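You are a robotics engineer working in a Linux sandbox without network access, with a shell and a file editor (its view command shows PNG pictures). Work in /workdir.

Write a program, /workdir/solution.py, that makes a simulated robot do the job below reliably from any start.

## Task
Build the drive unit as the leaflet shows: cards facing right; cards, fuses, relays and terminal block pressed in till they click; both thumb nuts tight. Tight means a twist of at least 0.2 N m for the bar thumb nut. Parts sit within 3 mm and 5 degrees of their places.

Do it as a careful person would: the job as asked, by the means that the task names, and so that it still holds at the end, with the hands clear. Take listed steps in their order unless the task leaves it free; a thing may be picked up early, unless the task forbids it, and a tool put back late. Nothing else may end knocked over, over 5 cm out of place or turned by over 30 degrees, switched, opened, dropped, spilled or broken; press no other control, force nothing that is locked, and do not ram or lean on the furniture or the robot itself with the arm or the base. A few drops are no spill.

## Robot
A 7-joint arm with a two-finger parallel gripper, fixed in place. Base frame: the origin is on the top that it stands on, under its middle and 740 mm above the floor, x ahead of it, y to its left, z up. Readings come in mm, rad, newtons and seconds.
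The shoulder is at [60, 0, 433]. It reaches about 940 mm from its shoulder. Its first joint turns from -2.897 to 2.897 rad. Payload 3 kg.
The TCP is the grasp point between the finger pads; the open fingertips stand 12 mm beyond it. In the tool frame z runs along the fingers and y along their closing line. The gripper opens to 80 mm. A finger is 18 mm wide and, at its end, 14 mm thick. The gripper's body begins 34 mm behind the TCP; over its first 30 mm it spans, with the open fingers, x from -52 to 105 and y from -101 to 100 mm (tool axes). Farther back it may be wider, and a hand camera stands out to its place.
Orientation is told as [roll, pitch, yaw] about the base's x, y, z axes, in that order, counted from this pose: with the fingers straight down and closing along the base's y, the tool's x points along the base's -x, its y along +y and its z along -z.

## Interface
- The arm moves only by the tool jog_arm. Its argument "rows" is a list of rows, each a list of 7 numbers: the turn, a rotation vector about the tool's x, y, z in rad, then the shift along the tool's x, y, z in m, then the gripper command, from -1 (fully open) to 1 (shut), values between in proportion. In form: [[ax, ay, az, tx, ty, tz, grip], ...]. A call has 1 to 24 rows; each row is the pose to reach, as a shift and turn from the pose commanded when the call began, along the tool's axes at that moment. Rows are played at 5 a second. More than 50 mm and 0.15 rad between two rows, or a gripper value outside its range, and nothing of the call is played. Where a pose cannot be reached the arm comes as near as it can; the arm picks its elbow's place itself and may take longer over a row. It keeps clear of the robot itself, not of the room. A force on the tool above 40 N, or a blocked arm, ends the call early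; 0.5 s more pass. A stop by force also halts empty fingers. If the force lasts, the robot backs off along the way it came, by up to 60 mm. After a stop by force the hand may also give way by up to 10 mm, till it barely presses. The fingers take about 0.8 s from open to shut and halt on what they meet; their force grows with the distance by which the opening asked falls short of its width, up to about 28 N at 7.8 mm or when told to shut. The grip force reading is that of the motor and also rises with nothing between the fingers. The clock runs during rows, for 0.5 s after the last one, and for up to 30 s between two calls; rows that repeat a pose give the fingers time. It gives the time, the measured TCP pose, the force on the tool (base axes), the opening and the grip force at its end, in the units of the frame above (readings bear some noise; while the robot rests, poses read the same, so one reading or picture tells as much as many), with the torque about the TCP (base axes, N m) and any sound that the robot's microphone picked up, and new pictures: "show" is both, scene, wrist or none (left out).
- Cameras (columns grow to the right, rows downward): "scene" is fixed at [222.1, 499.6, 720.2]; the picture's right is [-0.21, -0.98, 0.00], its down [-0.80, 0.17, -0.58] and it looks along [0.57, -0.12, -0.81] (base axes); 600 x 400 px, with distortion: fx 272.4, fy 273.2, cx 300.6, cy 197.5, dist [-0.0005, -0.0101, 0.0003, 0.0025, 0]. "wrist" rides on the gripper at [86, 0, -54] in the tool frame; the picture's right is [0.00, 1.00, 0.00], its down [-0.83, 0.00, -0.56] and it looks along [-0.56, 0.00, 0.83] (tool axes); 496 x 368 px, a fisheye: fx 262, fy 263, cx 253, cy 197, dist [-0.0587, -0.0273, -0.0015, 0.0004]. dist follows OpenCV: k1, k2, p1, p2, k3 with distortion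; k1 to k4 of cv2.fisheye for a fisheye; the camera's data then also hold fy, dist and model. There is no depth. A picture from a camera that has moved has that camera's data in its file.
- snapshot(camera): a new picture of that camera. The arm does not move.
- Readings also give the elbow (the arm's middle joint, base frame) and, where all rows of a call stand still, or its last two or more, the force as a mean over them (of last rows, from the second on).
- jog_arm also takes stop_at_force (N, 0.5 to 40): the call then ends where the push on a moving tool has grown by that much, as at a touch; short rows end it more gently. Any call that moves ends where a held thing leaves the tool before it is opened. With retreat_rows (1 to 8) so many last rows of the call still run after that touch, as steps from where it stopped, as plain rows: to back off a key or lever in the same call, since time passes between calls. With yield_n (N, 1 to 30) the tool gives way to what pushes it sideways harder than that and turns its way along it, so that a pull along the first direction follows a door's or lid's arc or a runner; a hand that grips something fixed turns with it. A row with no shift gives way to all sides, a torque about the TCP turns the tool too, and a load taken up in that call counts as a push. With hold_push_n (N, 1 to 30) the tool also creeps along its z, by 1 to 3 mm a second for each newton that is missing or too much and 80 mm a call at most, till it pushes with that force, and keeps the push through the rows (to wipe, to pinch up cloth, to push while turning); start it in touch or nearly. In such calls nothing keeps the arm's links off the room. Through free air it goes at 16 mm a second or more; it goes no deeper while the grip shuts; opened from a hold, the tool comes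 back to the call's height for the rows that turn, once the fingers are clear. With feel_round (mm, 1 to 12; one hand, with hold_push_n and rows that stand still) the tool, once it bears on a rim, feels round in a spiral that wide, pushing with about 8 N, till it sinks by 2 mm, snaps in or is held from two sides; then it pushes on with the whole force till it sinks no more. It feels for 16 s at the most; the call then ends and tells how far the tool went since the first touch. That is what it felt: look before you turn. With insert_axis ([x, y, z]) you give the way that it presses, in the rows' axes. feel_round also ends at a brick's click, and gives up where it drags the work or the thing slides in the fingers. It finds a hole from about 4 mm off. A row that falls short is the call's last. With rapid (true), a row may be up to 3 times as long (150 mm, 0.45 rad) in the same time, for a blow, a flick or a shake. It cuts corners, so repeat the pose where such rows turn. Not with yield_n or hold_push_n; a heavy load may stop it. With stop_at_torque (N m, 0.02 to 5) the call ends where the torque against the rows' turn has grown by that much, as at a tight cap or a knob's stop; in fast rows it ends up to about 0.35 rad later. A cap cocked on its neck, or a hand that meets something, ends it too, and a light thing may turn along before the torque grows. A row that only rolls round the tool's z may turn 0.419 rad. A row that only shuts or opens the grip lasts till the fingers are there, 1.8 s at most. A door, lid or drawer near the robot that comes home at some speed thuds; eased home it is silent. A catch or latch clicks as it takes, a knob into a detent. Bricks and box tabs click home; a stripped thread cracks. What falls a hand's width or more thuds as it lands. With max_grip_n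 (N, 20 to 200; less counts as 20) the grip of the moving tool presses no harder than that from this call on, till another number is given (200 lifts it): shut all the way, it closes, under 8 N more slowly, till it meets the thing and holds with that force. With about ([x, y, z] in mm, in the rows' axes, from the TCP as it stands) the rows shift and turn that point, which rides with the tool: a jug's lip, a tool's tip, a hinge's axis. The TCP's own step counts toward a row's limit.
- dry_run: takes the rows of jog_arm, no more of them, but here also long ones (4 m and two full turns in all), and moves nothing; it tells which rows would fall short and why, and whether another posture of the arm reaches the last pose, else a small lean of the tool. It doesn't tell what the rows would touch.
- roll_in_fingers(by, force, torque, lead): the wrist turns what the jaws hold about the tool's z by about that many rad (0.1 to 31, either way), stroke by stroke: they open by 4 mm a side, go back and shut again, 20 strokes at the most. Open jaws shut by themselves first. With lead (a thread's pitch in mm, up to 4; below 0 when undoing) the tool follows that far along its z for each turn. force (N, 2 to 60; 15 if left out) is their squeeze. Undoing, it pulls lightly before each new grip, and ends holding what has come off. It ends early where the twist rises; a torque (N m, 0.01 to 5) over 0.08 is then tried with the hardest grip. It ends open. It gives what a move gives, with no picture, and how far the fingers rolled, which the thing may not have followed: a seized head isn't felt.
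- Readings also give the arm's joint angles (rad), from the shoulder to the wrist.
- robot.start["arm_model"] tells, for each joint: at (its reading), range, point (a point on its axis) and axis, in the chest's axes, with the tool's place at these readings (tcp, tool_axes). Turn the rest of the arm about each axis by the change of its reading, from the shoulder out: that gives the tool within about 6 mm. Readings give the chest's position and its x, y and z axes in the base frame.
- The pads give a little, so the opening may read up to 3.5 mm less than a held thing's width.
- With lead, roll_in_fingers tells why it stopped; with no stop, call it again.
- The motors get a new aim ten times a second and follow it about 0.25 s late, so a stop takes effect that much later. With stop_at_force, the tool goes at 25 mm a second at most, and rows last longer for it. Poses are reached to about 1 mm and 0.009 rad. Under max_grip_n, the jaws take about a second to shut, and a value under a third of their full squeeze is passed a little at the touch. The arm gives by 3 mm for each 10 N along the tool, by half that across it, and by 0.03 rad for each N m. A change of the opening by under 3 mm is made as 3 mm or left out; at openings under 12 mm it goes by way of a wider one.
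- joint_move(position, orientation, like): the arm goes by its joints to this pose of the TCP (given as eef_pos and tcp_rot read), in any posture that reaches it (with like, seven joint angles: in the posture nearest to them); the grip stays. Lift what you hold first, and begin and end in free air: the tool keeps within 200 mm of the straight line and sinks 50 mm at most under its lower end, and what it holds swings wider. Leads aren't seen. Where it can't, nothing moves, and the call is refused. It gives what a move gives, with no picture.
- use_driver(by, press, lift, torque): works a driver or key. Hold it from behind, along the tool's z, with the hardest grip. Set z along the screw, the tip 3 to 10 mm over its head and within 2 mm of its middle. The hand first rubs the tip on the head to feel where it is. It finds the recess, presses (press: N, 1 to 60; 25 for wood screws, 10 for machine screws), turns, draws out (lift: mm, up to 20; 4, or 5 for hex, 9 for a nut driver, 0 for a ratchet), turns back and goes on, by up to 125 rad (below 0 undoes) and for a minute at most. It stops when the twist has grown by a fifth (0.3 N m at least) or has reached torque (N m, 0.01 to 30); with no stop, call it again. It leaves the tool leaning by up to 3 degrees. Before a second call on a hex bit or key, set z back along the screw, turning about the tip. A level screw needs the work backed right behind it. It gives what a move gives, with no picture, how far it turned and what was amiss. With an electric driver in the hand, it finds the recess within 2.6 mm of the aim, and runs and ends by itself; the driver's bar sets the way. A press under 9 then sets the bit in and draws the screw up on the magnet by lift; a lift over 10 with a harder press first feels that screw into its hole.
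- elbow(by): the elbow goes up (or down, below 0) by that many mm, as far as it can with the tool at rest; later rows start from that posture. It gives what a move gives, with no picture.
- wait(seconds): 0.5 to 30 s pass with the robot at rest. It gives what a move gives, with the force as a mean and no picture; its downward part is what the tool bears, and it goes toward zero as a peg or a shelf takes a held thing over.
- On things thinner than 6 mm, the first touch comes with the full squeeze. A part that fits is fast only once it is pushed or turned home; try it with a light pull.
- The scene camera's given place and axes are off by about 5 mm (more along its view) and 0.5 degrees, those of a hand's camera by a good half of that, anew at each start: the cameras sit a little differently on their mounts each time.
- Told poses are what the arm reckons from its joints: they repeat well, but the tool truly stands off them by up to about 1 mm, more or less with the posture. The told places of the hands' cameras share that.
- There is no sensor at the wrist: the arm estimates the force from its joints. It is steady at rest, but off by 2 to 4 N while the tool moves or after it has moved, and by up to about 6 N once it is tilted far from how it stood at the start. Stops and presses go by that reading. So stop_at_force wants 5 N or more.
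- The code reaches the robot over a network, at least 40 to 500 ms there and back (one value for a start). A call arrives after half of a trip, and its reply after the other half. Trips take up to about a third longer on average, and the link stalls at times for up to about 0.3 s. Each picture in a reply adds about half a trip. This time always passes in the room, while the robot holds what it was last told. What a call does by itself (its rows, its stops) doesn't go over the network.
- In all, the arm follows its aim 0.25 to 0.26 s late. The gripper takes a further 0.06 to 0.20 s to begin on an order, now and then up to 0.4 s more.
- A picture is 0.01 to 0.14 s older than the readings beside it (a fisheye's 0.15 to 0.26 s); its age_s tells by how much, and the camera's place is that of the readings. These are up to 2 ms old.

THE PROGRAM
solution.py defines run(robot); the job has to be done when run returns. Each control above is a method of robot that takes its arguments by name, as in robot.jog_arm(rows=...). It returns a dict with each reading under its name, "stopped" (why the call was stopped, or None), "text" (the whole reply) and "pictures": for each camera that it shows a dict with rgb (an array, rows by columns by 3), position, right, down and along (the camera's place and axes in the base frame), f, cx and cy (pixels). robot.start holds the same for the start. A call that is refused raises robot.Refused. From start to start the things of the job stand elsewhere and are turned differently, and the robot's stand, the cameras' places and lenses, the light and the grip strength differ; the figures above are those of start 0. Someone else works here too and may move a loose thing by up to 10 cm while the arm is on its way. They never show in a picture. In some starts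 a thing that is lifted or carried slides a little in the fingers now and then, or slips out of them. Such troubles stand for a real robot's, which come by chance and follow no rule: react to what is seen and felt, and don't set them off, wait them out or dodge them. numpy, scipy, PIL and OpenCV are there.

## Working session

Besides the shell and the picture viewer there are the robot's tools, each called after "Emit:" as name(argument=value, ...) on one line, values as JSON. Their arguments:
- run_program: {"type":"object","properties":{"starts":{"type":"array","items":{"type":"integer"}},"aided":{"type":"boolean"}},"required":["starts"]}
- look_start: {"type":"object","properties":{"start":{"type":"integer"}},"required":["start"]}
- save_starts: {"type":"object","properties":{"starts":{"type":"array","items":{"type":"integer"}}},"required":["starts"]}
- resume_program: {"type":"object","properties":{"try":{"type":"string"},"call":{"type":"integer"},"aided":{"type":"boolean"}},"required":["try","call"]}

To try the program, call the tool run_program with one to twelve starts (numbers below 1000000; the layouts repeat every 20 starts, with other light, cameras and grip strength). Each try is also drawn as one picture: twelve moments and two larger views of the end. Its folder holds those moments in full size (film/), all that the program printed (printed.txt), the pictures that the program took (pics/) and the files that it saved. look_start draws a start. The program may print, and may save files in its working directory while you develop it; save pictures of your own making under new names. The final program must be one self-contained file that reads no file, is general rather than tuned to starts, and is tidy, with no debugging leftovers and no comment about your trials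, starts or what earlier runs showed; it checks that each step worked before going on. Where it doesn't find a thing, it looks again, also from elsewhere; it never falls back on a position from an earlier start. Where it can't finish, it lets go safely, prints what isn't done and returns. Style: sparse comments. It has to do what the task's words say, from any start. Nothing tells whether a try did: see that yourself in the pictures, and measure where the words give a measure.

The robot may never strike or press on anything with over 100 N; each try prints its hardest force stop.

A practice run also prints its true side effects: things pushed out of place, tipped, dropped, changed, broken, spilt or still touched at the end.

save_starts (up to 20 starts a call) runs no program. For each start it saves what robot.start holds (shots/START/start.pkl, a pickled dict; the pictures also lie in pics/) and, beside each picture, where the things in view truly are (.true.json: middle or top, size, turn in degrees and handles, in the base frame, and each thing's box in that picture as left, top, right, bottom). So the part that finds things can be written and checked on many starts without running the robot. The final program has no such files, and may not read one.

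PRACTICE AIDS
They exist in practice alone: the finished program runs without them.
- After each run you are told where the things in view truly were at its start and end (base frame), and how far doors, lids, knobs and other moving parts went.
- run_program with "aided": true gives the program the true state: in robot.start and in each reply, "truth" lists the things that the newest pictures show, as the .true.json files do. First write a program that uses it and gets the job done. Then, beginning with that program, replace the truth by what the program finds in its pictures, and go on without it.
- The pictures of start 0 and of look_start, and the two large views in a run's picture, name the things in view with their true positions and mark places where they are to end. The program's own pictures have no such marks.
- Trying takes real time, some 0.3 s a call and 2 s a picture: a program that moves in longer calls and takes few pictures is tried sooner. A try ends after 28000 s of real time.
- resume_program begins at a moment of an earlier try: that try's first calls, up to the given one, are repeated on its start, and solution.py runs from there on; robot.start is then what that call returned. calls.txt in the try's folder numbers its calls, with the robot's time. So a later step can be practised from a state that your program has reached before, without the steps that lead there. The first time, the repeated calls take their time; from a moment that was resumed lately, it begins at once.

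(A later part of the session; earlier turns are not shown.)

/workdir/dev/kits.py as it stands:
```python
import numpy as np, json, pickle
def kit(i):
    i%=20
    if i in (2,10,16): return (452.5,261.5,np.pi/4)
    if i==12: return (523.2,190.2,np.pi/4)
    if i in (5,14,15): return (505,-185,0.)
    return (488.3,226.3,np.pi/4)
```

```bash
cd /workdir/dev && cat model.py && cat eyes.py
```

```text
# ---------------------------------------------------------------- the kit

FLOOR = 8.0
DECK = 18.6
SLOTS = [-105 + 27 * k for k in range(6)]
STUDS = [(-133, 18), (58, 18)]
HOLDERS = [(-315, 58), (-263, 58), (-315, -57), (-263, -57), (-211, 58), (-211, -57)]
SIDES = (-1, 1)


def board_solids():
    solids = [block(0, -12, 699, 299, (0, FLOOR), 'board')]
    solids += [block(x, -124, 8.8, 28.8, (FLOOR, 16), 'grey') for x in (-60, 60)]
    for x in (200, 265):
        solids += [block(x, -107, 43.6, 8, (FLOOR, 15.8), 'grey')]
        solids += [block(x + 16 * i, -107 + 6.35 * j, 4.9, 3.5, (FLOOR, 20.6), 'grey') for i in SIDES for j in SIDES]
    return solids + [block(x + 3.35 * i, y, 4.1, 52, (FLOOR, 21.7), 'grey') for x, y in HOLDERS for i in SIDES]


def chassis_solids():
    solids = [block(0, 0, 295.7, 155.5, (11.6, 15.6), 'steel'), block(0, 0, 287.8, 149.8, (15.6, DECK), 'deck')]
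    solids += [block(-37.5, 18 + 39 * j, 159, 3.3, (DECK, 63.8), 'steel') for j in SIDES]
    ends = [-115.7] + [x + 1.25 * i for x in SLOTS for i in SIDES] + [40.7]
    solids += [Solid(ends[k:k + 2], span(18 + 32.7 * j, 5.7), (DECK, 61.6), 'beige')
               for k in range(0, 14, 2) for j in SIDES]
    solids += [block(x + 2.9 * i, 18, 3.1, 52, (DECK, 25.8), 'black') for x in SLOTS for i in SIDES]
    for x, y in STUDS:
        solids += [disc(x, y, 12.1, (DECK, 92), 'steel'), disc(x, y, 5.4, (92, 110.5), 'steel')]
    solids += [pocket(x, -56, 23, 29.4, 2.7, (DECK, 25.4), 'black') for x in (12, 56)]
    solids += [pocket(110, -56, 38, 15.9, 2.7, (DECK, 27.6), 'green'),
               pocket(130, 30, 17.7, 52.7, 2.5, (DECK, 34.6), 'steel'),
               disc(92, 40, 39.3, (DECK, 32.2), 'beige', [disc(92, 40, 31.2, (DECK, 32.2))])]
    for x in (-105, -45):
        solids += [block(x, -56, 40.2, 8, (DECK, 22.2), 'black')]
        solids += [block(x + 21.35 * i, -56, 2.5, 8, (DECK, 28.6), 'black') for i in SIDES]
        solids += [block(x + 15 * i, -56 + 6.95 * j, 5.9, 2.9, (DECK, 28.9), 'brass') for i in SIDES for j in SIDES]
    return solids


def card_solids(face, handle, chips):
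    return [block(0, 0, 2, 70, (0, 58), face), block(0, 0, 2.2, 44, (.2, 6), 'brass'), *chips,
            block(0, 0, 11.6, 39.8, (58, 71.7), handle)]


@dataclass(eq=False)
class Kind:
    """A sort of part, standing on its origin.

    It is held at height `grip`, the fingertips `bite` beyond that, across one of `jaws` (yaw in degrees, width).
    `entry` is how far it travels from meeting its socket to being home.
    """
    name: str
    solids: list
    grip: float
    bite: float
    jaws: list
    entry: float
    clicks: bool = False


ALL_ROUND = range(0, 180, 30)
FUSE = Kind('fuse', [Solid((-9.7, 9.7), (-4.9, 4.9), (.1, 9.9), 'beige', axis=0)]
            + [Solid(span(14.3 * i, 9.2), (-4.9, 4.9), (.1, 9.9), 'steel', axis=0) for i in SIDES],
            5, 5, [(0, 10)], 5, True)
RELAY = Kind('relay', [block(0, 0, 21.7, 27.8, (0, 5.3), 'black'), block(0, 0, 21.3, 27.2, (5.3, 35.4), 'orange')],
             31, 7, [(90, 22), (0, 28)], 7, True)
TERMINAL = Kind('terminal block', [block(0, 0, 35.8, 13.7, (0, 23.6), 'green')]
                + [disc(x, 0, 4.8, (23.6, 23.8), 'steel') for x in (-12, -4, 4, 12)],
                19, 7, [(0, 14), (90, 36)], 9, True)
CAPACITOR = Kind('capacitor', [disc(0, 0, 29.7, (0, 46.2), 'blue'), disc(0, 0, 23.2, (46.2, 47.9), 'steel')],
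                 40, 8, [(yaw, 30) for yaw in ALL_ROUND], 14)
FAN = Kind('fan', [block(0, 0, 14.7, 49.7, (0, 49.6), 'black')], 43, 8, [(0, 50), (90, 15)], 16)
PROCESSOR = Kind('processor card', card_solids('blue', 'red', []), 69, 7, [(0, 40)], 43.5, True)
AXIS = Kind('axis card', card_solids('card', 'black', [Solid((1, 4.4), (-18.8, 18.8), (17.5, 45.7), 'steel')]
            + [Solid((4.4, 12.1), span(5.16 * k - 18.05, 1.5), (17.5, 45.7), 'steel') for k in range(8)]
            + [Solid((1, 2.8), span(25 * j, 5.8), (19, 36), 'black') for j in SIDES]), 69, 7, [(0, 40)], 43.5, True)
BAR = Kind('clamp bar', [block(0, 0, 212.7, 21.7, (0, 7.7), 'yellow', [disc(95.5 * i, 0, 7.3, (0, 7.7)) for i in SIDES])],
           4, 3, [(0, 22)], 19)
NUT = Kind('thumb nut', [disc(0, 0, 16.9, (0, 5.5), 'brass'), disc(0, 0, 24.8, (5.5, 15.7), 'brass', [disc(0, 0, 6.4, (5.5, 15.7))])],
           11, 6, [(yaw, 25) for yaw in ALL_ROUND], 11)

# The leaflet's order: what, where the kit board holds it, and where it goes on the chassis.
LEAFLET = [(FUSE, at(200, -107, 16), at(-105, -56, 23.6)),
           (FUSE, at(265, -107, 16), at(-45, -56, 23.6)),
           (RELAY, at(195, -47, FLOOR), at(12, -56, DECK)),
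           (RELAY, at(255, -47, FLOOR), at(56, -56, DECK)),
           (TERMINAL, at(215, 18, FLOOR), at(110, -56, DECK)),
           (CAPACITOR, at(205, 88, FLOOR), at(92, 40, DECK)),
           (FAN, at(280, 88, FLOOR), at(130, 30, DECK)),
           *[(AXIS if k else PROCESSOR, frame((*HOLDERS[k], FLOOR), (0, .04, 0)), at(SLOTS[k], 18, DECK))
             for k in range(6)],
           (BAR, at(0, -124, 16), at(-37.5, 18, 92)),
           (NUT, at(315, -47, FLOOR), at(*STUDS[0], 100)),
           (NUT, at(315, 18, FLOOR), at(*STUDS[1], 100))]


class Thing:
    """Solids that move as one; `local` is their pose on whatever carries them."""

    def __init__(self, name, solids, carrier, local):
        self.name, self.solids, self.carrier, self.local = name, solids, carrier, local
        self.hull = np.vstack([solid.hull for solid in solids])

    @property
    def pose(self):
        return self.carrier.pose @ self.local if self.carrier else self.local

    @pose.setter
    def pose(self, pose):
        self.local = inv(self.carrier.pose) @ pose if self.carrier else pose

    def hand_to(self, carrier):
        self.carrier, self.local = carrier, inv(carrier.pose) @ self.pose


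class Part(Thing):
    def __init__(self, kind, board, home, seat):
        super().__init__(kind.name, kind.solids, board, home)
        self.kind, self.home, self.seat = kind, home, seat


# ---------------------------------------------------------------- seeing

def hand_mask(opening):
    half = opening / 2
    return ([Solid((-11, 11), sorted((j * (half - 1), j * (half + 19))), (-12, 14), 'mask') for j in SIDES]
            + [Solid((-13, 13), sorted((j * (half + 1), j * (half + 29))), (-40, -4), 'mask') for j in SIDES]
            + [Solid((-30, 24), (-104, 104), (-60, -33), 'mask')])


class View:
    """A picture, the true pose of its camera, and the hand as it stands in it."""

    def __init__(self, picture, lens, mount=np.eye(4), hand=None):
        self.rgb, self.lens, self.hand = picture['rgb'], lens, hand
        self.camera = frame(picture['position'])
        self.camera[:3, :3] = Rotation.from_matrix(np.c_[picture['right'], picture['down'], picture['along']]).as_matrix()
        self.camera = self.camera @ mount

    def bodies(self, things):
        return [(thing.solids, inv(self.camera) @ thing.pose) for thing in things + [self.hand] if thing]

    def window(self, things, border):
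        points = np.vstack([apply(inv(self.camera) @ thing.pose, thing.hull) for thing in things])
        uv = self.lens.project(points)
        return np.r_[uv.min(0) - border, uv.max(0) + border]


def doubt(thing, spread, axes=None):
    """Information matrix of a pose known to `spread` (mm, rad) along `axes`; level ones by default."""
    A = adjoint(inv(frame(thing.pose[:3, 3]) if axes is None else axes) @ thing.pose)
    return A.T @ np.diag(np.array(spread, float) ** -2) @ A


def fit(view, things, doubts, scales):
    """Moves the doubted things, coarse to fine, till they match the picture; returns the information gained."""
    owner = np.array([k for k, (solids, _) in enumerate(view.bodies(things)) for _ in solids])
    prior, shift = block_diag(*doubts.values()), 0
    for scale in scales:
        for _ in range(6):
            bodies = view.bodies(things)

            def motion(points, numbers):
                return np.concatenate([rigid(bodies[k][1], points) * (owner[numbers] == k)[:, None, None]
                                       for k in map(things.index, doubts)], 2)

            H, g = compare(view.lens, view.rgb, bodies, motion, scale, view.window(doubts, 10 * scale))
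            step = np.linalg.solve(H + prior, g - np.dot(prior, shift + 0 * g))
            shift = shift + step
            goals = [thing.pose @ moved(twist) for thing, twist in zip(doubts, step.reshape(-1, 6))]
            change = max(abs(apply(goal, thing.hull) - apply(thing.pose, thing.hull)).max() for thing, goal in zip(doubts, goals))
            for thing, goal in zip(doubts, goals):
                thing.pose = goal
            if change < .12 * scale ** 1.5:
                break
    return H


# log(red / green), log(blue / green), and log brightness against the kit board's
PAINTS = {'board': (-.15, .05, 0), 'wood': (.2, -.33, 0), 'steel': (-.03, -.02, -.4), 'grey': (-.06, .03, -1.2),
          'black': (-.03, 0, -1.5), 'beige': (.03, -.13, 0), 'brass': (.2, -.9, -.5), 'yellow': (.18, -1.3, -.1),
          'orange': (.57, -.75, -.5), 'deck': (-.43, -.29, -1), 'green': (-.77, -.5, -.7), 'card': (-.7, -.45, -1.3),
          'blue': (-.35, .52, -1.2), 'red': (1.24, -.14, -1), 'mask': (0, 0, 0)}
PAINT_NUMBER = {name: k for k, name in enumerate(PAINTS)}


def surface(things, paints=PAINTS, count=240):
    """Points, normals and paints spread over what shows of things, in the first one's frame."""
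    random = np.random.default_rng(0)
    placed = [(solid, inv(things[0].pose) @ thing.pose) for thing in things for solid in thing.solids]
    rows = []
    for solid, pose in placed:
        size = solid.hi - solid.lo
        faces = size.prod() / size
        axis = random.choice(3, 200, p=faces / faces.sum())
        normal = np.eye(3)[axis] * random.choice(SIDES, (200, 1))
        unit = np.where(normal != 0, normal, random.uniform(-1, 1, (200, 3)))
        if solid.axis is not None:
            across = np.arange(3) != solid.axis
            unit[:, across] *= (abs(unit[:, across]).max(1) / np.linalg.norm(unit[:, across], axis=1))[:, None]
            normal = np.where((axis == solid.axis)[:, None], normal, unit * across)
        rows.append(np.c_[apply(pose, solid.lo + size * (unit + 1) / 2), normal @ pose[:3, :3].T,
                          np.full((200, 2), (PAINT_NUMBER[solid.paint], faces.sum()))])
    rows = np.vstack(rows)
    for (solid, pose), reach in itertools.product(placed, (.5, 5)):
        probe = apply(inv(pose), rows[:, :3] + reach * rows[:, 3:6])
        rows = rows[~((probe > solid.lo) & (probe < solid.hi)).all(1)]
    paint = rows[:, 6].astype(int)
    share = rows[:, 7] / np.bincount(paint, rows[:, 7])[paint] ** .7 * np.isin(paint, [PAINT_NUMBER[p] for p in paints])
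    chosen = random.choice(len(rows), count, p=share / share.sum())
    return rows[chosen, :3], rows[chosen, 3:6], paint[chosen]


class Evidence:
    """For each paint and pixel: how much better that paint explains it than the known things do."""

    def __init__(self, view, known):
        self.view = view
        height, width = (n // 2 for n in view.lens.shape)
        bodies = view.bodies(known)
        depth, label, rays = render(view.lens, bodies, 4, np.array([0, 0, width // 2, height // 2]))
        paints = [PAINT_NUMBER['wood']] + [PAINT_NUMBER[solid.paint] for solids, _ in bodies for solid in solids]
        expected = np.array(paints)[label // 8]
        self.depth = np.where((expected == PAINT_NUMBER['mask']) | (rays[2] < np.cos(1.02)), 0, depth)

        log = np.log(cv2.resize(view.rgb, (width, height), interpolation=cv2.INTER_AREA).astype(np.float32) + 12)
        colour = np.dstack([log[..., 0] - log[..., 1], log[..., 2] - log[..., 1], log.mean(2)])
        board = (expected == PAINT_NUMBER['board']) & (self.depth > 0)
        measured = board.sum() > 1000
        colour -= np.median(colour[board], 0) - PAINTS['board'] if measured else (0, 0, 4.9)
        match = []
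        for *tint, brightness in PAINTS.values():
            spread = (.05 if measured else .09) + .13 * np.hypot(*tint)
            strength = np.clip(colour[..., :2] @ tint / (np.dot(tint, tint) + 1e-6), .6, 1.25)
            miss = ((colour[..., :2] - strength[..., None] * tint) ** 2).sum(2) / spread ** 2
            match.append(np.maximum(-miss / 2 - 2 * (colour[..., 2] - brightness) ** 2 - 2 * np.log(spread), 0))
        match = np.array(match, np.float32)
        rival = match[PAINT_NUMBER['wood']]
        for number in np.unique(expected):
            rival = np.maximum(rival, match[number] * cv2.dilate(np.uint8(expected == number), np.ones((3, 3))))
        self.gain = np.clip(match - np.maximum(rival, 1), -2, 2)

    def weigh(self, poses, points, normals, paints):
        """For each pose: the gain summed over its visible surface, and the amount of that surface."""
        poses = (inv(self.view.camera) @ poses).astype(np.float32)
        turn = poses[:, :3, :3].transpose(0, 2, 1)
        seen = points.astype(np.float32) @ turn + poses[:, None, :3, 3]
        far = np.linalg.norm(seen, axis=2)
        u, v = np.moveaxis(self.view.lens.project(seen) / 2 + .25, 2, 0).astype(int)
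        inside = (u >= 0) & (v >= 0) & (u < self.depth.shape[1]) & (v < self.depth.shape[0])
        u, v = u * inside, v * inside
        facing = np.maximum(-(seen * (normals.astype(np.float32) @ turn)).sum(2) / far, 0)
        facing *= inside & (far < self.depth[v, u] + 4)
        return (facing * self.gain[paints, v, u]).sum(1), facing.sum(1)


def search(evidence, cloud, poses, jitter, settle=lambda poses: (poses, 0)):
    """The pose that the evidence favours, bred from many rough ones, and how well it fits (up to 2)."""
    random = np.random.default_rng(len(poses))
    for generation in range(12):
        poses, handicap = settle(poses)
        sample = [a[:80] for a in cloud] if generation < 2 else cloud
        gain, shown = sum(np.array(e.weigh(poses, *sample)) for e in evidence)
        order = np.argsort(handicap * len(sample[0]) * len(evidence) - gain)
        best, quality = poses[order[0]], gain[order[0]] / max(shown[order[0]], 5)
        kept = poses[order[:max(30, 400 >> generation)]]
        poses = np.repeat(kept, 1600 // len(kept) if generation < 3 else 20, 0)
        twist = random.normal(size=(len(poses), 6)) * jitter * .8 ** generation * random.random((len(poses), 1))
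        poses[:, :3, :3] = Rotation.from_rotvec(twist[:, 3:]).as_matrix() @ poses[:, :3, :3]
        poses[:, :3, 3] += twist[:, :3]
        poses = np.concatenate([kept, poses])
    return best, quality


def scatter(middle, radius, count, stances=(np.eye(3),)):
    """Poses strewn round a point, turned any way about the vertical."""
    random = np.random.default_rng(count)
    poses = np.tile(np.eye(4), (count, 1, 1))
    yaw = Rotation.from_rotvec(np.outer(random.uniform(-np.pi, np.pi, count), (0, 0, 1))).as_matrix()
    poses[:, :3, :3] = yaw @ np.array(stances)[random.integers(len(stances), size=count)]
    poses[:, :3, 3] = middle + random.uniform(-radius, radius, (count, 3)) * (1, 1, 0)
    return poses
```

```bash
cd /workdir/dev && cat arm.py plan.py lib.py q3.py
```

```text
# ---------------------------------------------------------------- the arm

class Trouble(Exception):
    """A step did not go as planned; looking and trying again may mend it."""


class Arm:
    def __init__(self, robot):
        self.robot, self.reply = robot, robot.start
        self.opening = self.reply['grip_width']
        self.clicked = False
        model = self.reply['arm_model']
        chest = np.array(self.reply['chest position'])
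        self.zero = np.array(model['at'])
        self.low, self.high = np.array(model['range']).T
        self.low[3] = max(self.low[3], .6)  # short of the stretched elbow
        self.axes = np.array(model['axis']) / np.linalg.norm(model['axis'], axis=1, keepdims=True)
        self.pivots = model['point'] + chest
        self.tool = frame(model['tcp'] + chest, Rotation.from_matrix(np.transpose(model['tool_axes'])).as_rotvec())

    @property
    def pose(self):
        return frame(self.reply['eef_pos'], Rotation.from_euler('xyz', self.reply['tcp_rot']).as_rotvec()) @ DOWN

    @property
    def push(self):
        return self.reply['ft_force'][2]

    @property
    def width(self):
        return self.reply['grip_width']

    def call(self, control, **arguments):
        self.reply = getattr(self.robot, control)(**arguments)
        self.clicked |= 'snap' in self.reply['text'] or 'click' in self.reply['text']
        stopped = self.reply['stopped'] or ''
        if 'left the tool' in stopped:
            raise Trouble('the part slipped out of the fingers')
        if 'passed its limit' in stopped or 'blocked' in stopped:
            raise Trouble('the hand met something')
        return self.reply

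    def forward(self, joints):
        """Tool poses and Jacobians (lengths in units of 300 mm) for rows of joint angles."""
        T, axes, pivots = np.tile(np.eye(4), (len(joints), 1, 1)), [], []
        for axis, pivot, angles in zip(self.axes, self.pivots, (joints - self.zero).T):
            axes.append(T[:, :3, :3] @ axis)
            pivots.append(T[:, :3, :3] @ pivot + T[:, :3, 3])
            turn = np.tile(np.eye(4), (len(joints), 1, 1))
            turn[:, :3, :3] = Rotation.from_rotvec(np.outer(angles, axis)).as_matrix()
            turn[:, :3, 3] = pivot - turn[:, :3, :3] @ pivot
            T = T @ turn
        T = T @ self.tool
        return T, np.concatenate([np.cross(axes, T[:, :3, 3] - pivots) / 300, axes], 2).transpose(1, 2, 0)

    def posture(self, *goals):
        """Easy joint angles for the last goal, come by through the others, and how near they get to a limit."""
        random = np.random.default_rng(0)
        joints = random.uniform((-1, 0, -.3, 1.5, -2.8, -.3, -3.5), (1, .8, .3, 2.9, 2.8, .8, 2), (40, 7))
        joints[:, 0] += np.arctan2(goals[0][1, 3], goals[0][0, 3])
        joints[0] = self.reply['joint angles']
        margin = np.full(len(joints), .3)
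        for goal in goals:
            for k in range(36):
                T, J = self.forward(joints)
                miss = np.c_[(goal[:3, 3] - T[:, :3, 3]) / 300,
                             Rotation.from_matrix(goal[:3, :3] @ T[:, :3, :3].transpose(0, 2, 1)).as_rotvec()]
                ease = np.exp((self.low - joints) / .1) - np.exp((joints - self.high) / .1)
                ease = (.4 * ease - joints * (0, 0, .15, 0, .02, 0, 0))[..., None] * (k < 30)
                Jt = J.transpose(0, 2, 1)
                step = (ease + Jt @ np.linalg.solve(J @ Jt + 1e-3 * np.eye(6), miss[..., None] - J @ ease))[..., 0]
                step /= np.maximum(1, abs(step).max(1, keepdims=True) / .4)
                joints = np.clip(joints + step, self.low, self.high)
            margin = np.minimum(margin, np.minimum(joints - self.low, self.high - joints).min(1))
            margin[(np.linalg.norm(miss, axis=1) > .004) | (joints[:, 1] < -.6)] = -1
        best = np.argmin(abs(joints[:, 2]) + .3 * abs(joints[:, 4]) - 10 * margin
                         + .1 * abs(joints - self.reply['joint angles']).max(1))
        return joints[best], margin[best]

    def rows(self, goal, step=np.inf, turn=np.inf):
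        twist = twist_of(inv(self.pose) @ goal)
        count = int(max(np.linalg.norm(twist[:3]) / step, np.linalg.norm(twist[3:]) / turn)) + 1
        row = np.r_[twist[3:], twist[:3] / 1000] / count
        return [[*(row * (k + 1)).tolist(), 1 - self.opening / 40] for k in range(count)]

    def reaches(self, goal, in_any_posture=False):
        text = self.robot.dry_run(rows=self.rows(goal))['text']
        return 'every row is in reach' in text or in_any_posture and 'another posture' in text

    def line(self, goal, step=30, **options):
        """Goes straight to the goal; False if a touch ended the move first."""
        while True:
            rows = self.rows(goal, step, .13)
            reply = self.call('jog_arm', rows=rows[:24], **options)
            if 'out of reach' in reply['text']:
                raise Trouble('a pose was out of reach')
            if reply['stopped'] or len(rows) <= 24:
                return not reply['stopped']

    def rise(self, height):
        if self.pose[2, 3] < height - 8:
            self.line(raised(self.pose, height - self.pose[2, 3]))

    def travel(self, goal, height):
        """Goes up to `height` and across till it stands over the goal, in a posture that can go down to it."""
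        self.rise(height)
        over = raised(goal, max(height - goal[2, 3], 0))
        end, margin = self.posture(goal, over)
        if margin < 0:
            raise Trouble('no posture reaches the place')
        start, begin = self.pose, np.array(self.reply['joint angles'])
        count = int(abs(end - begin).max() / .9) + 1
        for share in np.arange(1, count + 1) / count:
            like = begin + (end - begin) * share
            way = self.forward(like[None])[0][0]
            pointing = start[:3, 2] + (over[:3, 2] - start[:3, 2]) * share
            upright = Rotation.align_vectors([pointing], [way[:3, 2]])[0] * Rotation.from_matrix(way[:3, :3])
            way = over if share == 1 else frame(start[:3, 3] + (over[:3, 3] - start[:3, 3]) * share, upright.as_rotvec())
            try:
                self.call('joint_move', position=way[:3, 3].tolist(), like=like.tolist(),
                          orientation=Rotation.from_matrix((way @ inv(DOWN))[:3, :3]).as_euler('xyz').tolist())
            except self.robot.Refused:
                if share == 1:
                    self.line(over)

    def jaws(self, opening):
        self.opening = float(np.clip(opening, 0, 80))
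        self.call('jog_arm', rows=[[0, 0, 0, 0, 0, 0, 1 - self.opening / 40]])


# ---------------------------------------------------------------- room for the hand

class Relief:
    """The heights of things seen from above, in cells of 1 mm along the kit board's axes."""
    GAPS = (1, 2, 4, 7, 11)

    def __init__(self, board, things):
        self.to_cells = at(560, 380) @ inv(board.pose)
        heights = np.zeros((800, 1120), np.float32)
        shapes = [apply(self.to_cells @ thing.pose, solid.hull) for thing in things for solid in thing.solids]
        for points in sorted(shapes, key=lambda points: points[:, 2].max()):
            outline = cv2.convexHull(np.rint(points[:, :2] * 8).astype(np.int32))
            cv2.fillConvexPoly(heights, outline, float(points[:, 2].max()), shift=3)
        self.heights = heights

    def widened(self):
        return [cv2.dilate(self.heights, cv2.getStructuringElement(cv2.MORPH_ELLIPSE, (2 * gap - 1,) * 2))
                for gap in self.GAPS]

    def cells(self, points):
        x, y, z = np.moveaxis(apply(self.to_cells, points), -1, 0)
        return (np.clip(y + .5, 0, 799).astype(int), np.clip(x + .5, 0, 1119).astype(int)), z

    def room(self, tool, opening):
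        """The gap that the hand keeps when it comes down to this pose; negative if it hits something."""
        points = hand_points(round(opening))
        cells, z = self.cells(apply(tool, points))
        tips = points[:, 2] > -6
        if (z[tips] < self.widened[0][cells][tips] + .5).any():
            return -1
        clear = [gap for gap, heights in zip(self.GAPS, self.widened) if (tips | (z > heights[cells] + gap)).all()]
        return max(clear, default=-1)


def shell(x, y, z):
    """Points all over a box that may taper: x and y hold its bounds at the two ends in z."""
    sizes = [np.ptp(x), np.ptp(y), np.ptp(z)]
    unit = np.stack(np.meshgrid(*(np.linspace(0, 1, int(size / 4) + 2) for size in sizes)), -1).reshape(-1, 3)
    a, b, c = unit[((unit == 0) | (unit == 1)).any(1)].T
    blend = lambda ends, share: ends[0] + (ends[1] - ends[0]) * share
    return np.c_[blend([blend(end, a) for end in x], c), blend([blend(end, b) for end in y], c), blend(z, c)]


@functools.lru_cache(None)
def hand_points(opening):
    half = opening / 2
    finger = np.vstack([shell([(-9, 9), (-10.5, 10.5)], [(half, half + 14), (half, half + 27)], (12, -20)),
                        shell([(-10.5, 10.5)] * 2, [(half, half + 27)] * 2, (-20, -34))])
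    return np.vstack([finger, finger * (1, -1, 1),
                      shell([(-18, 18), (-24, 24)], [(-101, 101)] * 2, (-34, -62)),
                      shell([(-24, 24), (-32, 32)], [(-101, 101)] * 2, (-62, -100)),
                      shell([(-52, -24)] * 2, [(-17, 17)] * 2, (-44, -80)),
                      shell([(72, 105)] * 2, [(-24, 24)] * 2, (-47, -80)),
                      shell([(24, 72)] * 2, [(-14, 14)] * 2, (-66, -80)),
                      shell([(-45, 45)] * 2, [(-45, 45)] * 2, (-100, -200))])


@dataclass(eq=False)
class Grasp:
    pose: np.ndarray
    width: float
    cost: float


@functools.lru_cache(None)
def grasps(kind):
    """Ways to hold a part, as tool poses in its frame."""
    pitches = [side * pitch for pitch in (5, 10, 15, 22, 30, 40, 50, 62, 75, 90) for side in SIDES] + [0]
    rolls = (0, -8, 8, -14, 14) if kind is FUSE else (0,)
    found = []
    for (rank, (yaw, width)), back, pitch, roll in itertools.product(enumerate(kind.jaws), (0, 180), pitches, rolls):
        turn = Rotation.from_euler('ZXY', (yaw + back, roll, pitch), degrees=True).as_rotvec()
        pose = frame((0, 0, kind.grip), turn) @ DOWN @ at(z=kind.bite - 12)
        points = apply(pose, hand_points(width + 6))
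        if not any(((points > solid.lo - 1) & (points < solid.hi + 1)).all(1).any() for solid in kind.solids if solid.axis is None):
            found.append(Grasp(pose, width, (abs(pitch) + abs(roll)) / 12 + rank * (len(kind.jaws) == 2)))
    return found
import os,pickle,time
D=os.path.dirname(os.path.abspath(__file__))
from scipy.linalg import block_diag
for f in ('core','model','eyes','arm','plan','job'):
    if os.path.exists(f'{D}/{f}.py'): exec(compile(open(f'{D}/{f}.py').read(),f'{f}.py','exec'))
from vis import load,save,gam
from kits import kit
np.set_printoptions(suppress=True,precision=2,linewidth=200); U=np.array([1,1,1,1e3,1e3,1e3])
def toolpose(r):
    T=frame(r['eef_pos']); T[:3,:3]=Rotation.from_euler('xyz',r['tcp_rot']).as_matrix()@DOWN[:3,:3]; return T
def world(i):
    x,y,a=kit(i); b=Thing('board',board_solids(),None,at(x,y,0,a)); c=Thing('chassis',chassis_solids(),b,at()); return [b,c]+[Part(k,b,h,s) for k,h,s in LEAFLET]
L0={}
def view(f,mount=np.eye(4)):
    d=load(f); l=L0.setdefault(d['pic']['f'],Lens(d['pic'])); return View(d['pic'],l,mount,Thing('hand',hand_mask(d['r']['grip_width']),None,toolpose(d['r'])))
def show(v,things,z=3,box=(0,0,496,368),plain=False):
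    box=np.clip(np.array(box).astype(int),0,v.lens.shape[::-1]*2); dep,lab,_=render(v.lens,v.bodies(things),1,box)
    im=cv2.resize(gam(v.rgb[box[1]:box[3],box[0]:box[2]],.7),None,fx=z,fy=z,interpolation=cv2.INTER_CUBIC)
    if plain: return im
    for ax in (0,1):
        vv,u=np.nonzero(np.diff(lab,axis=1-ax)); k=(u+vv)%2==0; u,vv=u[k],vv[k]
        im[np.clip(((vv+.5+.5*ax)*z/2).astype(int),0,im.shape[0]-1),np.clip(((u+.5+.5*(1-ax))*z/2).astype(int),0,im.shape[1]-1)]=(255,0,255)
    return im
from lib import *
class R: pass
for i in (2,0,5,12):
    rb=R(); rb.start=load(f'../shots/{i}/start.pkl'); arm=Arm(rb); T=world(i); b,c=T[:2]
    zone=Thing('z',[Solid((-270,270),(158+.3*z,420),(0,z+20)) for z in range(0,260,20)],b,at()); col=Thing('c',[disc(60,0,130,(0,500))],None,at())
    for p in T[2:]:
        t=time.time(); rel=Relief(b,[x for x in T if x is not p]+[zone,col]); goal=c.pose@p.seat; opts=[]
        for g in grasps(p.kind):
            a,d=p.pose@g.pose,goal@g.pose
            if max(a[2,2],d[2,2])>-.4: continue
            r=min(rel.room(a,g.width+10),rel.room(d,g.width+4))
            if r>0: opts.append((g.cost+6/r,r,g))
        opts.sort(key=lambda o:o[0]); H=125+p.kind.grip+8; res=None
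        for n,(cost,r,g) in enumerate(opts[:40]):
            m=[arm.posture(G,raised(G,H-G[2,3])) for G in (p.pose@g.pose,goal@g.pose)]
            if min(m[0][1],m[1][1])>.12: res=(n,r,g.width,Rotation.from_matrix((g.pose@inv(DOWN))[:3,:3]).as_euler('ZXY',degrees=True).round(),round(m[0][1],2),round(m[1][1],2),m[0][0][[2,4]],m[1][0][[2,4]]); break
        print(i,p.name[:6],len(opts),*(res or ['NONE']),round(time.time()-t,1))
        p.pose=goal
```

```bash
cd /workdir/dev && cat t0.py t1.py t2.py t3.py vis.py kits.py q1.py q2.py; ls ../runs; ls ../runs/008_start5 | head -50; cat ../solution.py | head -30
```

```text
import numpy as np, pickle
from scipy.spatial.transform import Rotation
np.set_printoptions(suppress=True,precision=2,linewidth=200)
def frame(p=(0,0,0),turn=(0,0,0)):
    T=np.eye(4); T[:3,:3]=Rotation.from_rotvec(turn).as_matrix(); T[:3,3]=p; return T
def at(x=0,y=0,z=0,yaw=0): return frame((x,y,z),(0,0,yaw))
inv=np.linalg.inv
DOWN=frame(turn=(0,np.pi,0)); rad=np.radians
def grasp(yaw=0,pitch=0,roll=0): return at(yaw=rad(yaw))@frame(turn=(rad(roll),0,0))@frame(turn=(0,rad(pitch),0))@DOWN
class A:
    def __init__(s,robot,K): s.robot=robot; s.r=robot.start; s.g=-1.; s.K=K; s.n=0
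    @property
    def T(s):
        T=frame(s.r['eef_pos']); T[:3,:3]=Rotation.from_euler('xyz',s.r['tcp_rot']).as_matrix()@DOWN[:3,:3]; return T
    def log(s,tag):
        r=s.r; T=inv(s.K)@s.T
        extra=[l for l in r['text'].split('\n') if l.split(':')[0] not in ('time','eef_pos','tcp_rot','ft_force','ft_torque','grip_width','finger_force','joint angles','elbow','chest position','chest axes',"joints allow a turn about the tool's z of")]
        print(f"{r['time']:.0f}",tag,T[:3,3],'F',s.K[:3,:3].T@r['ft_force'],'w',r['grip_width'],r['finger_force'],'|'.join(extra)[:330],flush=True)
    def go(s,G,step=45.,tag=None,**kw):
        while True:
            D=inv(s.T)@G; d=D[:3,3]; w=Rotation.from_matrix(D[:3,:3]).as_rotvec()
            n=max(1,int(np.ceil(max(np.linalg.norm(d)/step,np.linalg.norm(w)/.14))))
            s.r=s.robot.jog_arm(rows=[[*map(float,w*k/n),*map(float,d*k/n/1000),s.g] for k in range(1,min(n,24)+1)],**kw)
            if n<=24 or s.r['stopped']: break
        if tag or s.r['stopped'] or 'reach' in s.r['text']: s.log(tag)
    def exact(s,G,tag=None):
        s.go(G); s.go(G,tag=tag)
    def grip(s,w,tag=None,**kw):
        s.g=1-w/40; s.r=s.robot.jog_arm(rows=[[0,0,0,0,0,0,s.g]]*2,**kw)
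        if tag: s.log(tag)
    def by(s,v,**kw): s.go(frame(s.K[:3,:3]@np.array(v,float))@s.T,**kw)
    def snap(s,name):
        s.robot.wait(seconds=.5); r=s.robot.snapshot(camera='wrist')
        pickle.dump(dict(pic=r['pictures']['wrist'],r={k:v for k,v in s.r.items() if k!='pictures'}),open(f'{name}.pkl','wb'))
def run(robot):
    K=at(505,-185,0,0); a=A(robot,K)
    jobs=[('fuse0',(200,-107,21),(-105,-56.1,27),grasp(0,5,8),7,10,8),('fuse1',(265,-107,21),(-45,-56.1,27),grasp(0,0,8),7,10,8),
      ('relay0',(195,-47,44),(11.9,-56.1,54.3),grasp(90),0,22,12),('relay1',(255,-47,44),(55.9,-56.1,54.3),grasp(90),0,22,12),
      ('term',(215,18,32),(110,-56.1,42.3),grasp(0),0,14,14),('cap',(205,88,56),(92.1,40,66.3),grasp(0,4),-4,30,19),('fan',(280,88,58),(130,30,68.3),grasp(0,8),-4,50,21)]
    for name,p,d,G,back,w,hov in jobs:
        G=G@at(z=-back)
        a.g=1-(w+14)/40
        a.go(K@at(p[0],p[1],140)@G); a.exact(K@at(p[0],p[1],p[2]+25)@G); a.snap(name+'_a'); a.go(K@at(*p)@G,step=10,stop_at_force=10); a.go(K@at(*p)@G,tag=name+' at')
        a.grip(0,'shut'); a.by((0,0,30),step=10); a.by((0,0,90),tag='lifted')
        a.go(K@at(d[0],d[1],140)@G); a.go(K@at(d[0],d[1],d[2]+hov+10)@G); a.exact(K@at(d[0],d[1],d[2]+hov+3)@G,'hover'); a.snap(name+'_b')
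        a.go(K@at(d[0],d[1],d[2]-3)@G,step=2,stop_at_force=6,tag='touch')
        for k in range(8):
            a.by((0,0,-1.5),tag='  press')
            if a.r['stopped'] or a.r['ft_force'][2]>32: break
        a.by((0,0,a.r['ft_force'][2]*.3),tag='ease')
        a.snap(name+'_c')
        a.grip(w+5,'open'); a.by((0,0,25),step=10); a.snap(name+'_d'); a.by((0,0,75))
class Kin:
    def __init__(s,start):
        M=start['arm_model']; s.AX=np.array(M['axis']); s.AX/=np.linalg.norm(s.AX,axis=1)[:,None]; s.PT=np.array(M['point'])+[0,0,433]; s.Q0=np.array(M['at']); s.LO,s.HI=np.array(M['range']).T
        s.T0=frame(np.array(M['tcp'])+[0,0,433]); s.T0[:3,:3]=Rotation.from_matrix(np.array(M['tool_axes']).T).as_matrix()
    def fk(s,q):
        T=np.tile(np.eye(4),(len(q),1,1)); ax=[];pt=[]
        for j in range(7):
            ax.append(T[:,:3,:3]@s.AX[j]); pt.append(T[:,:3,:3]@s.PT[j]+T[:,:3,3])
            E=np.tile(np.eye(4),(len(q),1,1)); E[:,:3,:3]=Rotation.from_rotvec(np.outer(q[:,j]-s.Q0[j],s.AX[j])).as_matrix(); E[:,:3,3]=s.PT[j]-E[:,:3,:3]@s.PT[j]; T=T@E
        return T@s.T0,np.stack(ax,1),np.stack(pt,1)
    def ik(s,G,n=100):
        LO,HI=s.LO,s.HI
        r=np.random.default_rng(0); q=LO+(HI-LO)*r.random((n,7)); q[:,1]=r.uniform(-.3,1.2,n); q[:,3]=r.uniform(1,3,n); q[:,2]*=.2
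        for it in range(60):
            T,ax,pt=s.fk(q); e=np.c_[(G[:3,3]-T[:,:3,3])/300,Rotation.from_matrix(G[:3,:3]@T[:,:3,:3].transpose(0,2,1)).as_rotvec()]
            J=np.concatenate([np.cross(ax,T[:,None,:3,3]-pt)/300,ax],2).transpose(0,2,1)
            Ji=J.transpose(0,2,1)@inv(J@J.transpose(0,2,1)+1e-3*np.eye(6)); pull=(np.exp(-(q-LO)/.1)-np.exp(-(HI-q)/.1))*.3*(it<50); pull[:,2]-=.1*q[:,2]*(it<50)
            d=(Ji@(e-(J@pull[...,None])[...,0])[...,None])[...,0]+pull; d/=np.maximum(1,abs(d).max(1,keepdims=True)/.4); q=np.clip(q+d,LO,HI)
        q=q[(np.linalg.norm(e,axis=1)<.003)&(q[:,1]>-.5)]
        m=np.minimum(q-LO,HI-q).min(1); c=-np.minimum(m,.3)*10+abs(q[:,2])+.3*abs(q[:,4])
        return q[c.argmin()]
def jmove(a,kin,G):
    q=kin.ik(G); 
    try: a.r=a.robot.joint_move(position=[float(v) for v in G[:3,3]],orientation=[float(v) for v in Rotation.from_matrix(G[:3,:3]@DOWN[:3,:3].T).as_euler('xyz')],like=[float(v) for v in q])
    except a.robot.Refused as e: print('REFUSED',e,q); return
    a.log('jmove'); print('   ',q,np.array(a.r['joint angles']))
def run(robot):
    K=at(505,-185,0,0); a=A(robot,K); kin=Kin(pickle.load(open('/workdir/shots/5/start.pkl','rb')) if 'arm_model' not in robot.start else robot.start)
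    a.g=1-56/40
    for k,(hx,hy) in enumerate(((-315,58),(-263,58),(-315,-57),(-263,-57),(-211,58),(-211,-57))):
        name=f'card{k}'; lean=.045 if k else .03
        P=K@frame((hx,hy,8),(0,lean,0)); D=K@at(-105+27*k,18,19); G=at(z=73)@grasp(0,5)
        a.g=1-56/40
        jmove(a,kin,frame((0,0,110))@P@G)
        a.exact(frame((0,0,25))@P@G,'above'); print('   ',np.array(a.r['joint angles'])); a.snap(name+'_a'); a.go(P@G,step=10,stop_at_force=10); a.go(P@G,tag=name+' at')
        a.grip(0,'shut'); a.by((0,0,30),step=10); a.by((0,0,80),tag='lifted'); a.snap(name+'_h')
        jmove(a,kin,D@at(z=100)@G)
        a.exact(D@at(z=52)@G,'hover'); a.snap(name+'_b')
        a.go(D@at(z=-3)@G,step=4,stop_at_force=9,tag='touch')
        for i in range(10):
            a.by((0,0,-1.5),tag='  press')
            if a.r['stopped'] or a.r['ft_force'][2]>28: break
        a.by((0,0,a.r['ft_force'][2]*.3),tag='ease')
        a.grip(48,'open'); a.by((0,0,25),step=10); a.snap(name+'_d'); a.by((0,0,75))
import re
def run(robot):
    K=at(452.5,261.5,0,np.pi/4); a=A(robot,K); a.g=1-48/40
    a.go(K@at(-120,0,200)@grasp(0))
    def dry(G):
        D=inv(a.T)@G; r=robot.dry_run(rows=[[*map(float,Rotation.from_matrix(D[:3,:3]).as_rotvec()),*map(float,D[:3,3]/1000),a.g]]); t=r['text']
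        m=re.search(r'turned by (\[.*?\])',t); b=re.search(r'short by ([\d.]+)',t)
        return 'JOG' if 'every row' in t else 'alt' if 'another posture' in t else (('body' if 'body' in t else 'joint')+b[1]+(m[1].replace('0.262','+').replace('0.0','0').replace(' ','') if m else ''))
    for c in ((-313,58),):
      for z in (81,86,95,110):
        for yaw in (0,180):
            print(c,z,yaw,*[f'{t}:{dry(K@frame((*c,z),(0,rad(t),0))@grasp(yaw))}' for t in (10,20,30,40,50,60)],flush=True)
    for yaw in (0,180):
        print('roll',yaw,*[f'{t},{r}:{dry(K@frame((*c,82),(0,rad(t),0))@frame(turn=(rad(r),0,0))@grasp(yaw))}' for t in (20,35) for r in (4,8,14)],flush=True)
        print('yaw',yaw,*[f'{t},{r}:{dry(K@at(*c,82,rad(r))@frame(turn=(0,rad(t),0))@grasp(yaw))}' for t in (20,35) for r in (-5,-10,-20)],flush=True)
import numpy as np, cv2, pickle, glob, json
def project(pic, P):
    P = np.asarray(P, float)
    d = P - np.asarray(pic['position'])
    x, y, z = d @ np.asarray(pic['right']), d @ np.asarray(pic['down']), d @ np.asarray(pic['along'])
    k = pic['dist']
    if pic['model'] == 'fisheye':
        r = np.hypot(x, y) + 1e-9; t = np.arctan2(r, z); t2 = t * t
        s = t * (1 + t2 * (k[0] + t2 * (k[1] + t2 * (k[2] + t2 * k[3])))) / r
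        u, v = x * s, y * s
        bad = t > 1.25
    else:
        bad = z < 1e-3; z = np.maximum(z, 1e-3)
        a, b = x / z, y / z; r2 = a * a + b * b
        s = 1 + r2 * (k[0] + r2 * (k[1] + r2 * k[4]))
        u = a * s + 2 * k[2] * a * b + k[3] * (r2 + 2 * a * a); v = b * s + k[2] * (r2 + 2 * b * b) + 2 * k[3] * a * b
        bad |= r2 > 3
    out = np.stack([pic['f'] * u + pic['cx'], pic['fy'] * v + pic['cy']], -1)
    out[bad] = -1000
    return out
def sample(pic, P, interp=cv2.INTER_CUBIC):
    uv = project(pic, P).astype(np.float32)
    return cv2.remap(pic['rgb'], uv[..., 0], uv[..., 1], interp)
def plane(o, ex, ey, xs, ys):
    X, Y = np.meshgrid(xs, ys)
    return np.asarray(o, float) + X[..., None] * np.asarray(ex) + Y[..., None] * np.asarray(ey)
def pinhole(pic, f=600, w=1200, h=900, up=False):
    s = -1 if up else 1
    return sample(pic, plane(np.array(pic['position']) + f * np.array(pic['along']), s*np.array(pic['right']), s*np.array(pic['down']), np.arange(w) - w / 2, np.arange(h) - h / 2))
def save(name, rgb): cv2.imwrite(f'/workdir/pics/{name}.png', np.ascontiguousarray(rgb[..., ::-1]))
def load(f): return pickle.load(open(f, 'rb'))
def loadpng(f):
    p = json.load(open(f[:-4] + '.json')); p['rgb'] = cv2.imread(f)[..., ::-1].copy()
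    for k in ('position','right','down','along','dist'): p[k]=np.array(p[k],float)
    return p
def grid(im, xs, ys, step=10, lab=20):
    im=im.copy(); ov=im.copy()
    for x in np.arange(np.ceil(min(xs)/step)*step,max(xs),step):
        c=int(round((x-xs[0])/(xs[1]-xs[0]))); cv2.line(ov,(c,0),(c,im.shape[0]),(255,255,0),1)
    for y in np.arange(np.ceil(min(ys)/step)*step,max(ys),step):
        c=int(round((y-ys[0])/(ys[1]-ys[0]))); cv2.line(ov,(0,c),(im.shape[1],c),(255,255,0),1)
    im=cv2.addWeighted(im,.8,ov,.2,0)
    for x in np.arange(np.ceil(min(xs)/lab)*lab,max(xs),lab):
        c=int(round((x-xs[0])/(xs[1]-xs[0]))); cv2.putText(im,f'{x:.0f}',(c-10,12),0,.4,(255,255,255),1)
    for y in np.arange(np.ceil(min(ys)/lab)*lab,max(ys),lab):
        c=int(round((y-ys[0])/(ys[1]-ys[0]))); cv2.putText(im,f'{y:.0f}',(0,c+4),0,.4,(255,255,255),1)
    return im
def gam(im,g=.6): return (255*(im/255.)**g).astype(np.uint8)
import numpy as np, json, pickle
def kit(i):
    i%=20
    if i in (2,10,16): return (452.5,261.5,np.pi/4)
    if i==12: return (523.2,190.2,np.pi/4)
    if i in (5,14,15): return (505,-185,0.)
    return (488.3,226.3,np.pi/4)
from lib import *
import glob
# paint statistics
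K,Q,X,W=pickle.load(open('p2.pkl','rb')); K5,_,X5,W5,*_=pickle.load(open('ch5_0.pkl','rb'))
sets=[(2,[f'../runs/007_start2/v{k:02d}.pkl' for k in range(19)],moved(X)),(5,[f'../runs/005_start5/v{k:02d}.pkl' for k in (0,2,3,5,6,7,8,9,10,11,13,14,15,16,17,18)],moved(X5)),(11,sorted(glob.glob('../runs/004_start11/kit*.pkl')),np.eye(4))]
S={}
for i,fs,M in sets:
    T=world(i)
    for f in fs:
        v=view(f,M); dep,lab,rays=render(v.lens,v.bodies(T),1,np.array([0,0,496,368])); lab=lab[::2,::2]//8
        P=np.array(['none']+[s.paint for so,_ in v.bodies(T) for s in so]); names,idx=np.unique(P,return_inverse=True); m=idx[lab].astype(np.uint8)
        ok=(cv2.erode(m,np.ones((3,3)))==cv2.dilate(m,np.ones((3,3))))&(rays[2,::2,::2]>np.cos(.95))
        c=np.log(cv2.GaussianBlur(v.rgb.astype(np.float32),(0,0),1)+12); F=np.stack([c[...,0]-c[...,1],c[...,2]-c[...,1],c.mean(2)],2)
        b=ok&(names[m]=='board')
        if b.sum()<3000: continue
        ref=np.median(F[b],0); S.setdefault(('ref',i),[]).append(ref[None])
        for k,n in enumerate(names):
            sel=F[ok&(m==k)]
            if len(sel)>30: S.setdefault(n,[]).append((sel-ref)[np.random.randint(len(sel),size=300)])
for n,v in S.items():
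    v=np.vstack(v); print(n,len(v)//300,np.median(v,0),np.percentile(v,10,0),np.percentile(v,90,0))
from lib import *
for i in range(20):
    s=load(f'../shots/{i}/start.pkl'); T=world(i); true=T[0].pose; out=[]
    cloud=surface(T,('board','deck','yellow'))
    for cams in (['scene'],['wrist']):
        t=time.time()
        vs=[View(s['pictures'][c],Lens(s['pictures'][c]),hand=Thing('h',hand_mask(80),None,toolpose(s)) if c=='wrist' else None) for c in cams]
        best,q=search([Evidence(v,[]) for v in vs],cloud,scatter((350,0,0),600,30000),(50,50,0,0,0,.3))
        e=twist_of(inv(true)@best); out+=[cams[0],e[[0,1]].round(),round(e[5],2),round(float(q),2),round(time.time()-t,1)]
    print(i,*out)
002_start7
003_start11
004_start11
005_start5
006_start16
007_start2
008_start5
009_start5
010_start2
011_start2
calls.txt
cap_a.pkl
cap_b.pkl
cap_c.pkl
cap_d.pkl
fan_a.pkl
fan_b.pkl
fan_c.pkl
fan_d.pkl
film
film.png
fuse0_a.pkl
fuse0_b.pkl
fuse0_c.pkl
fuse0_d.pkl
fuse1_a.pkl
fuse1_b.pkl
fuse1_c.pkl
fuse1_d.pkl
pics
printed.txt
relay0_a.pkl
relay0_b.pkl
relay0_c.pkl
relay0_d.pkl
relay1_a.pkl
relay1_b.pkl
relay1_c.pkl
relay1_d.pkl
solution.py
term_a.pkl
term_b.pkl
term_c.pkl
term_d.pkl
import numpy as np, pickle
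from scipy.spatial.transform import Rotation
np.set_printoptions(suppress=True,precision=2,linewidth=200)
def frame(p=(0,0,0),turn=(0,0,0)):
    T=np.eye(4); T[:3,:3]=Rotation.from_rotvec(turn).as_matrix(); T[:3,3]=p; return T
def at(x=0,y=0,z=0,yaw=0): return frame((x,y,z),(0,0,yaw))
inv=np.linalg.inv
DOWN=frame(turn=(0,np.pi,0)); rad=np.radians
def grasp(yaw=0,pitch=0,roll=0): return at(yaw=rad(yaw))@frame(turn=(rad(roll),0,0))@frame(turn=(0,rad(pitch),0))@DOWN
class A:
    def __init__(s,robot,K): s.robot=robot; s.r=robot.start; s.g=-1.; s.K=K; s.n=0
    @property
    def T(s):
        T=frame(s.r['eef_pos']); T[:3,:3]=Rotation.from_euler('xyz',s.r['tcp_rot']).as_matrix()@DOWN[:3,:3]; return T
    def log(s,tag):
        r=s.r; T=inv(s.K)@s.T
        extra=[l for l in r['text'].split('\n') if l.split(':')[0] not in ('time','eef_pos','tcp_rot','ft_force','ft_torque','grip_width','finger_force','joint angles','elbow','chest position','chest axes',"joints allow a turn about the tool's z of")]
        print(f"{r['time']:.0f}",tag,T[:3,3],'F',s.K[:3,:3].T@r['ft_force'],'w',r['grip_width'],r['finger_force'],'|'.join(extra)[:330],flush=True)
    def go(s,G,step=45.,tag=None,**kw):
        while True:
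            D=inv(s.T)@G; d=D[:3,3]; w=Rotation.from_matrix(D[:3,:3]).as_rotvec()
            n=max(1,int(np.ceil(max(np.linalg.norm(d)/step,np.linalg.norm(w)/.14))))
            s.r=s.robot.jog_arm(rows=[[*map(float,w*k/n),*map(float,d*k/n/1000),s.g] for k in range(1,min(n,24)+1)],**kw)
            if n<=24 or s.r['stopped']: break
        if tag or s.r['stopped'] or 'reach' in s.r['text']: s.log(tag)
    def exact(s,G,tag=None):
        s.go(G); s.go(G,tag=tag)
    def grip(s,w,tag=None,**kw):
        s.g=1-w/40; s.r=s.robot.jog_arm(rows=[[0,0,0,0,0,0,s.g]]*2,**kw)
        if tag: s.log(tag)
```

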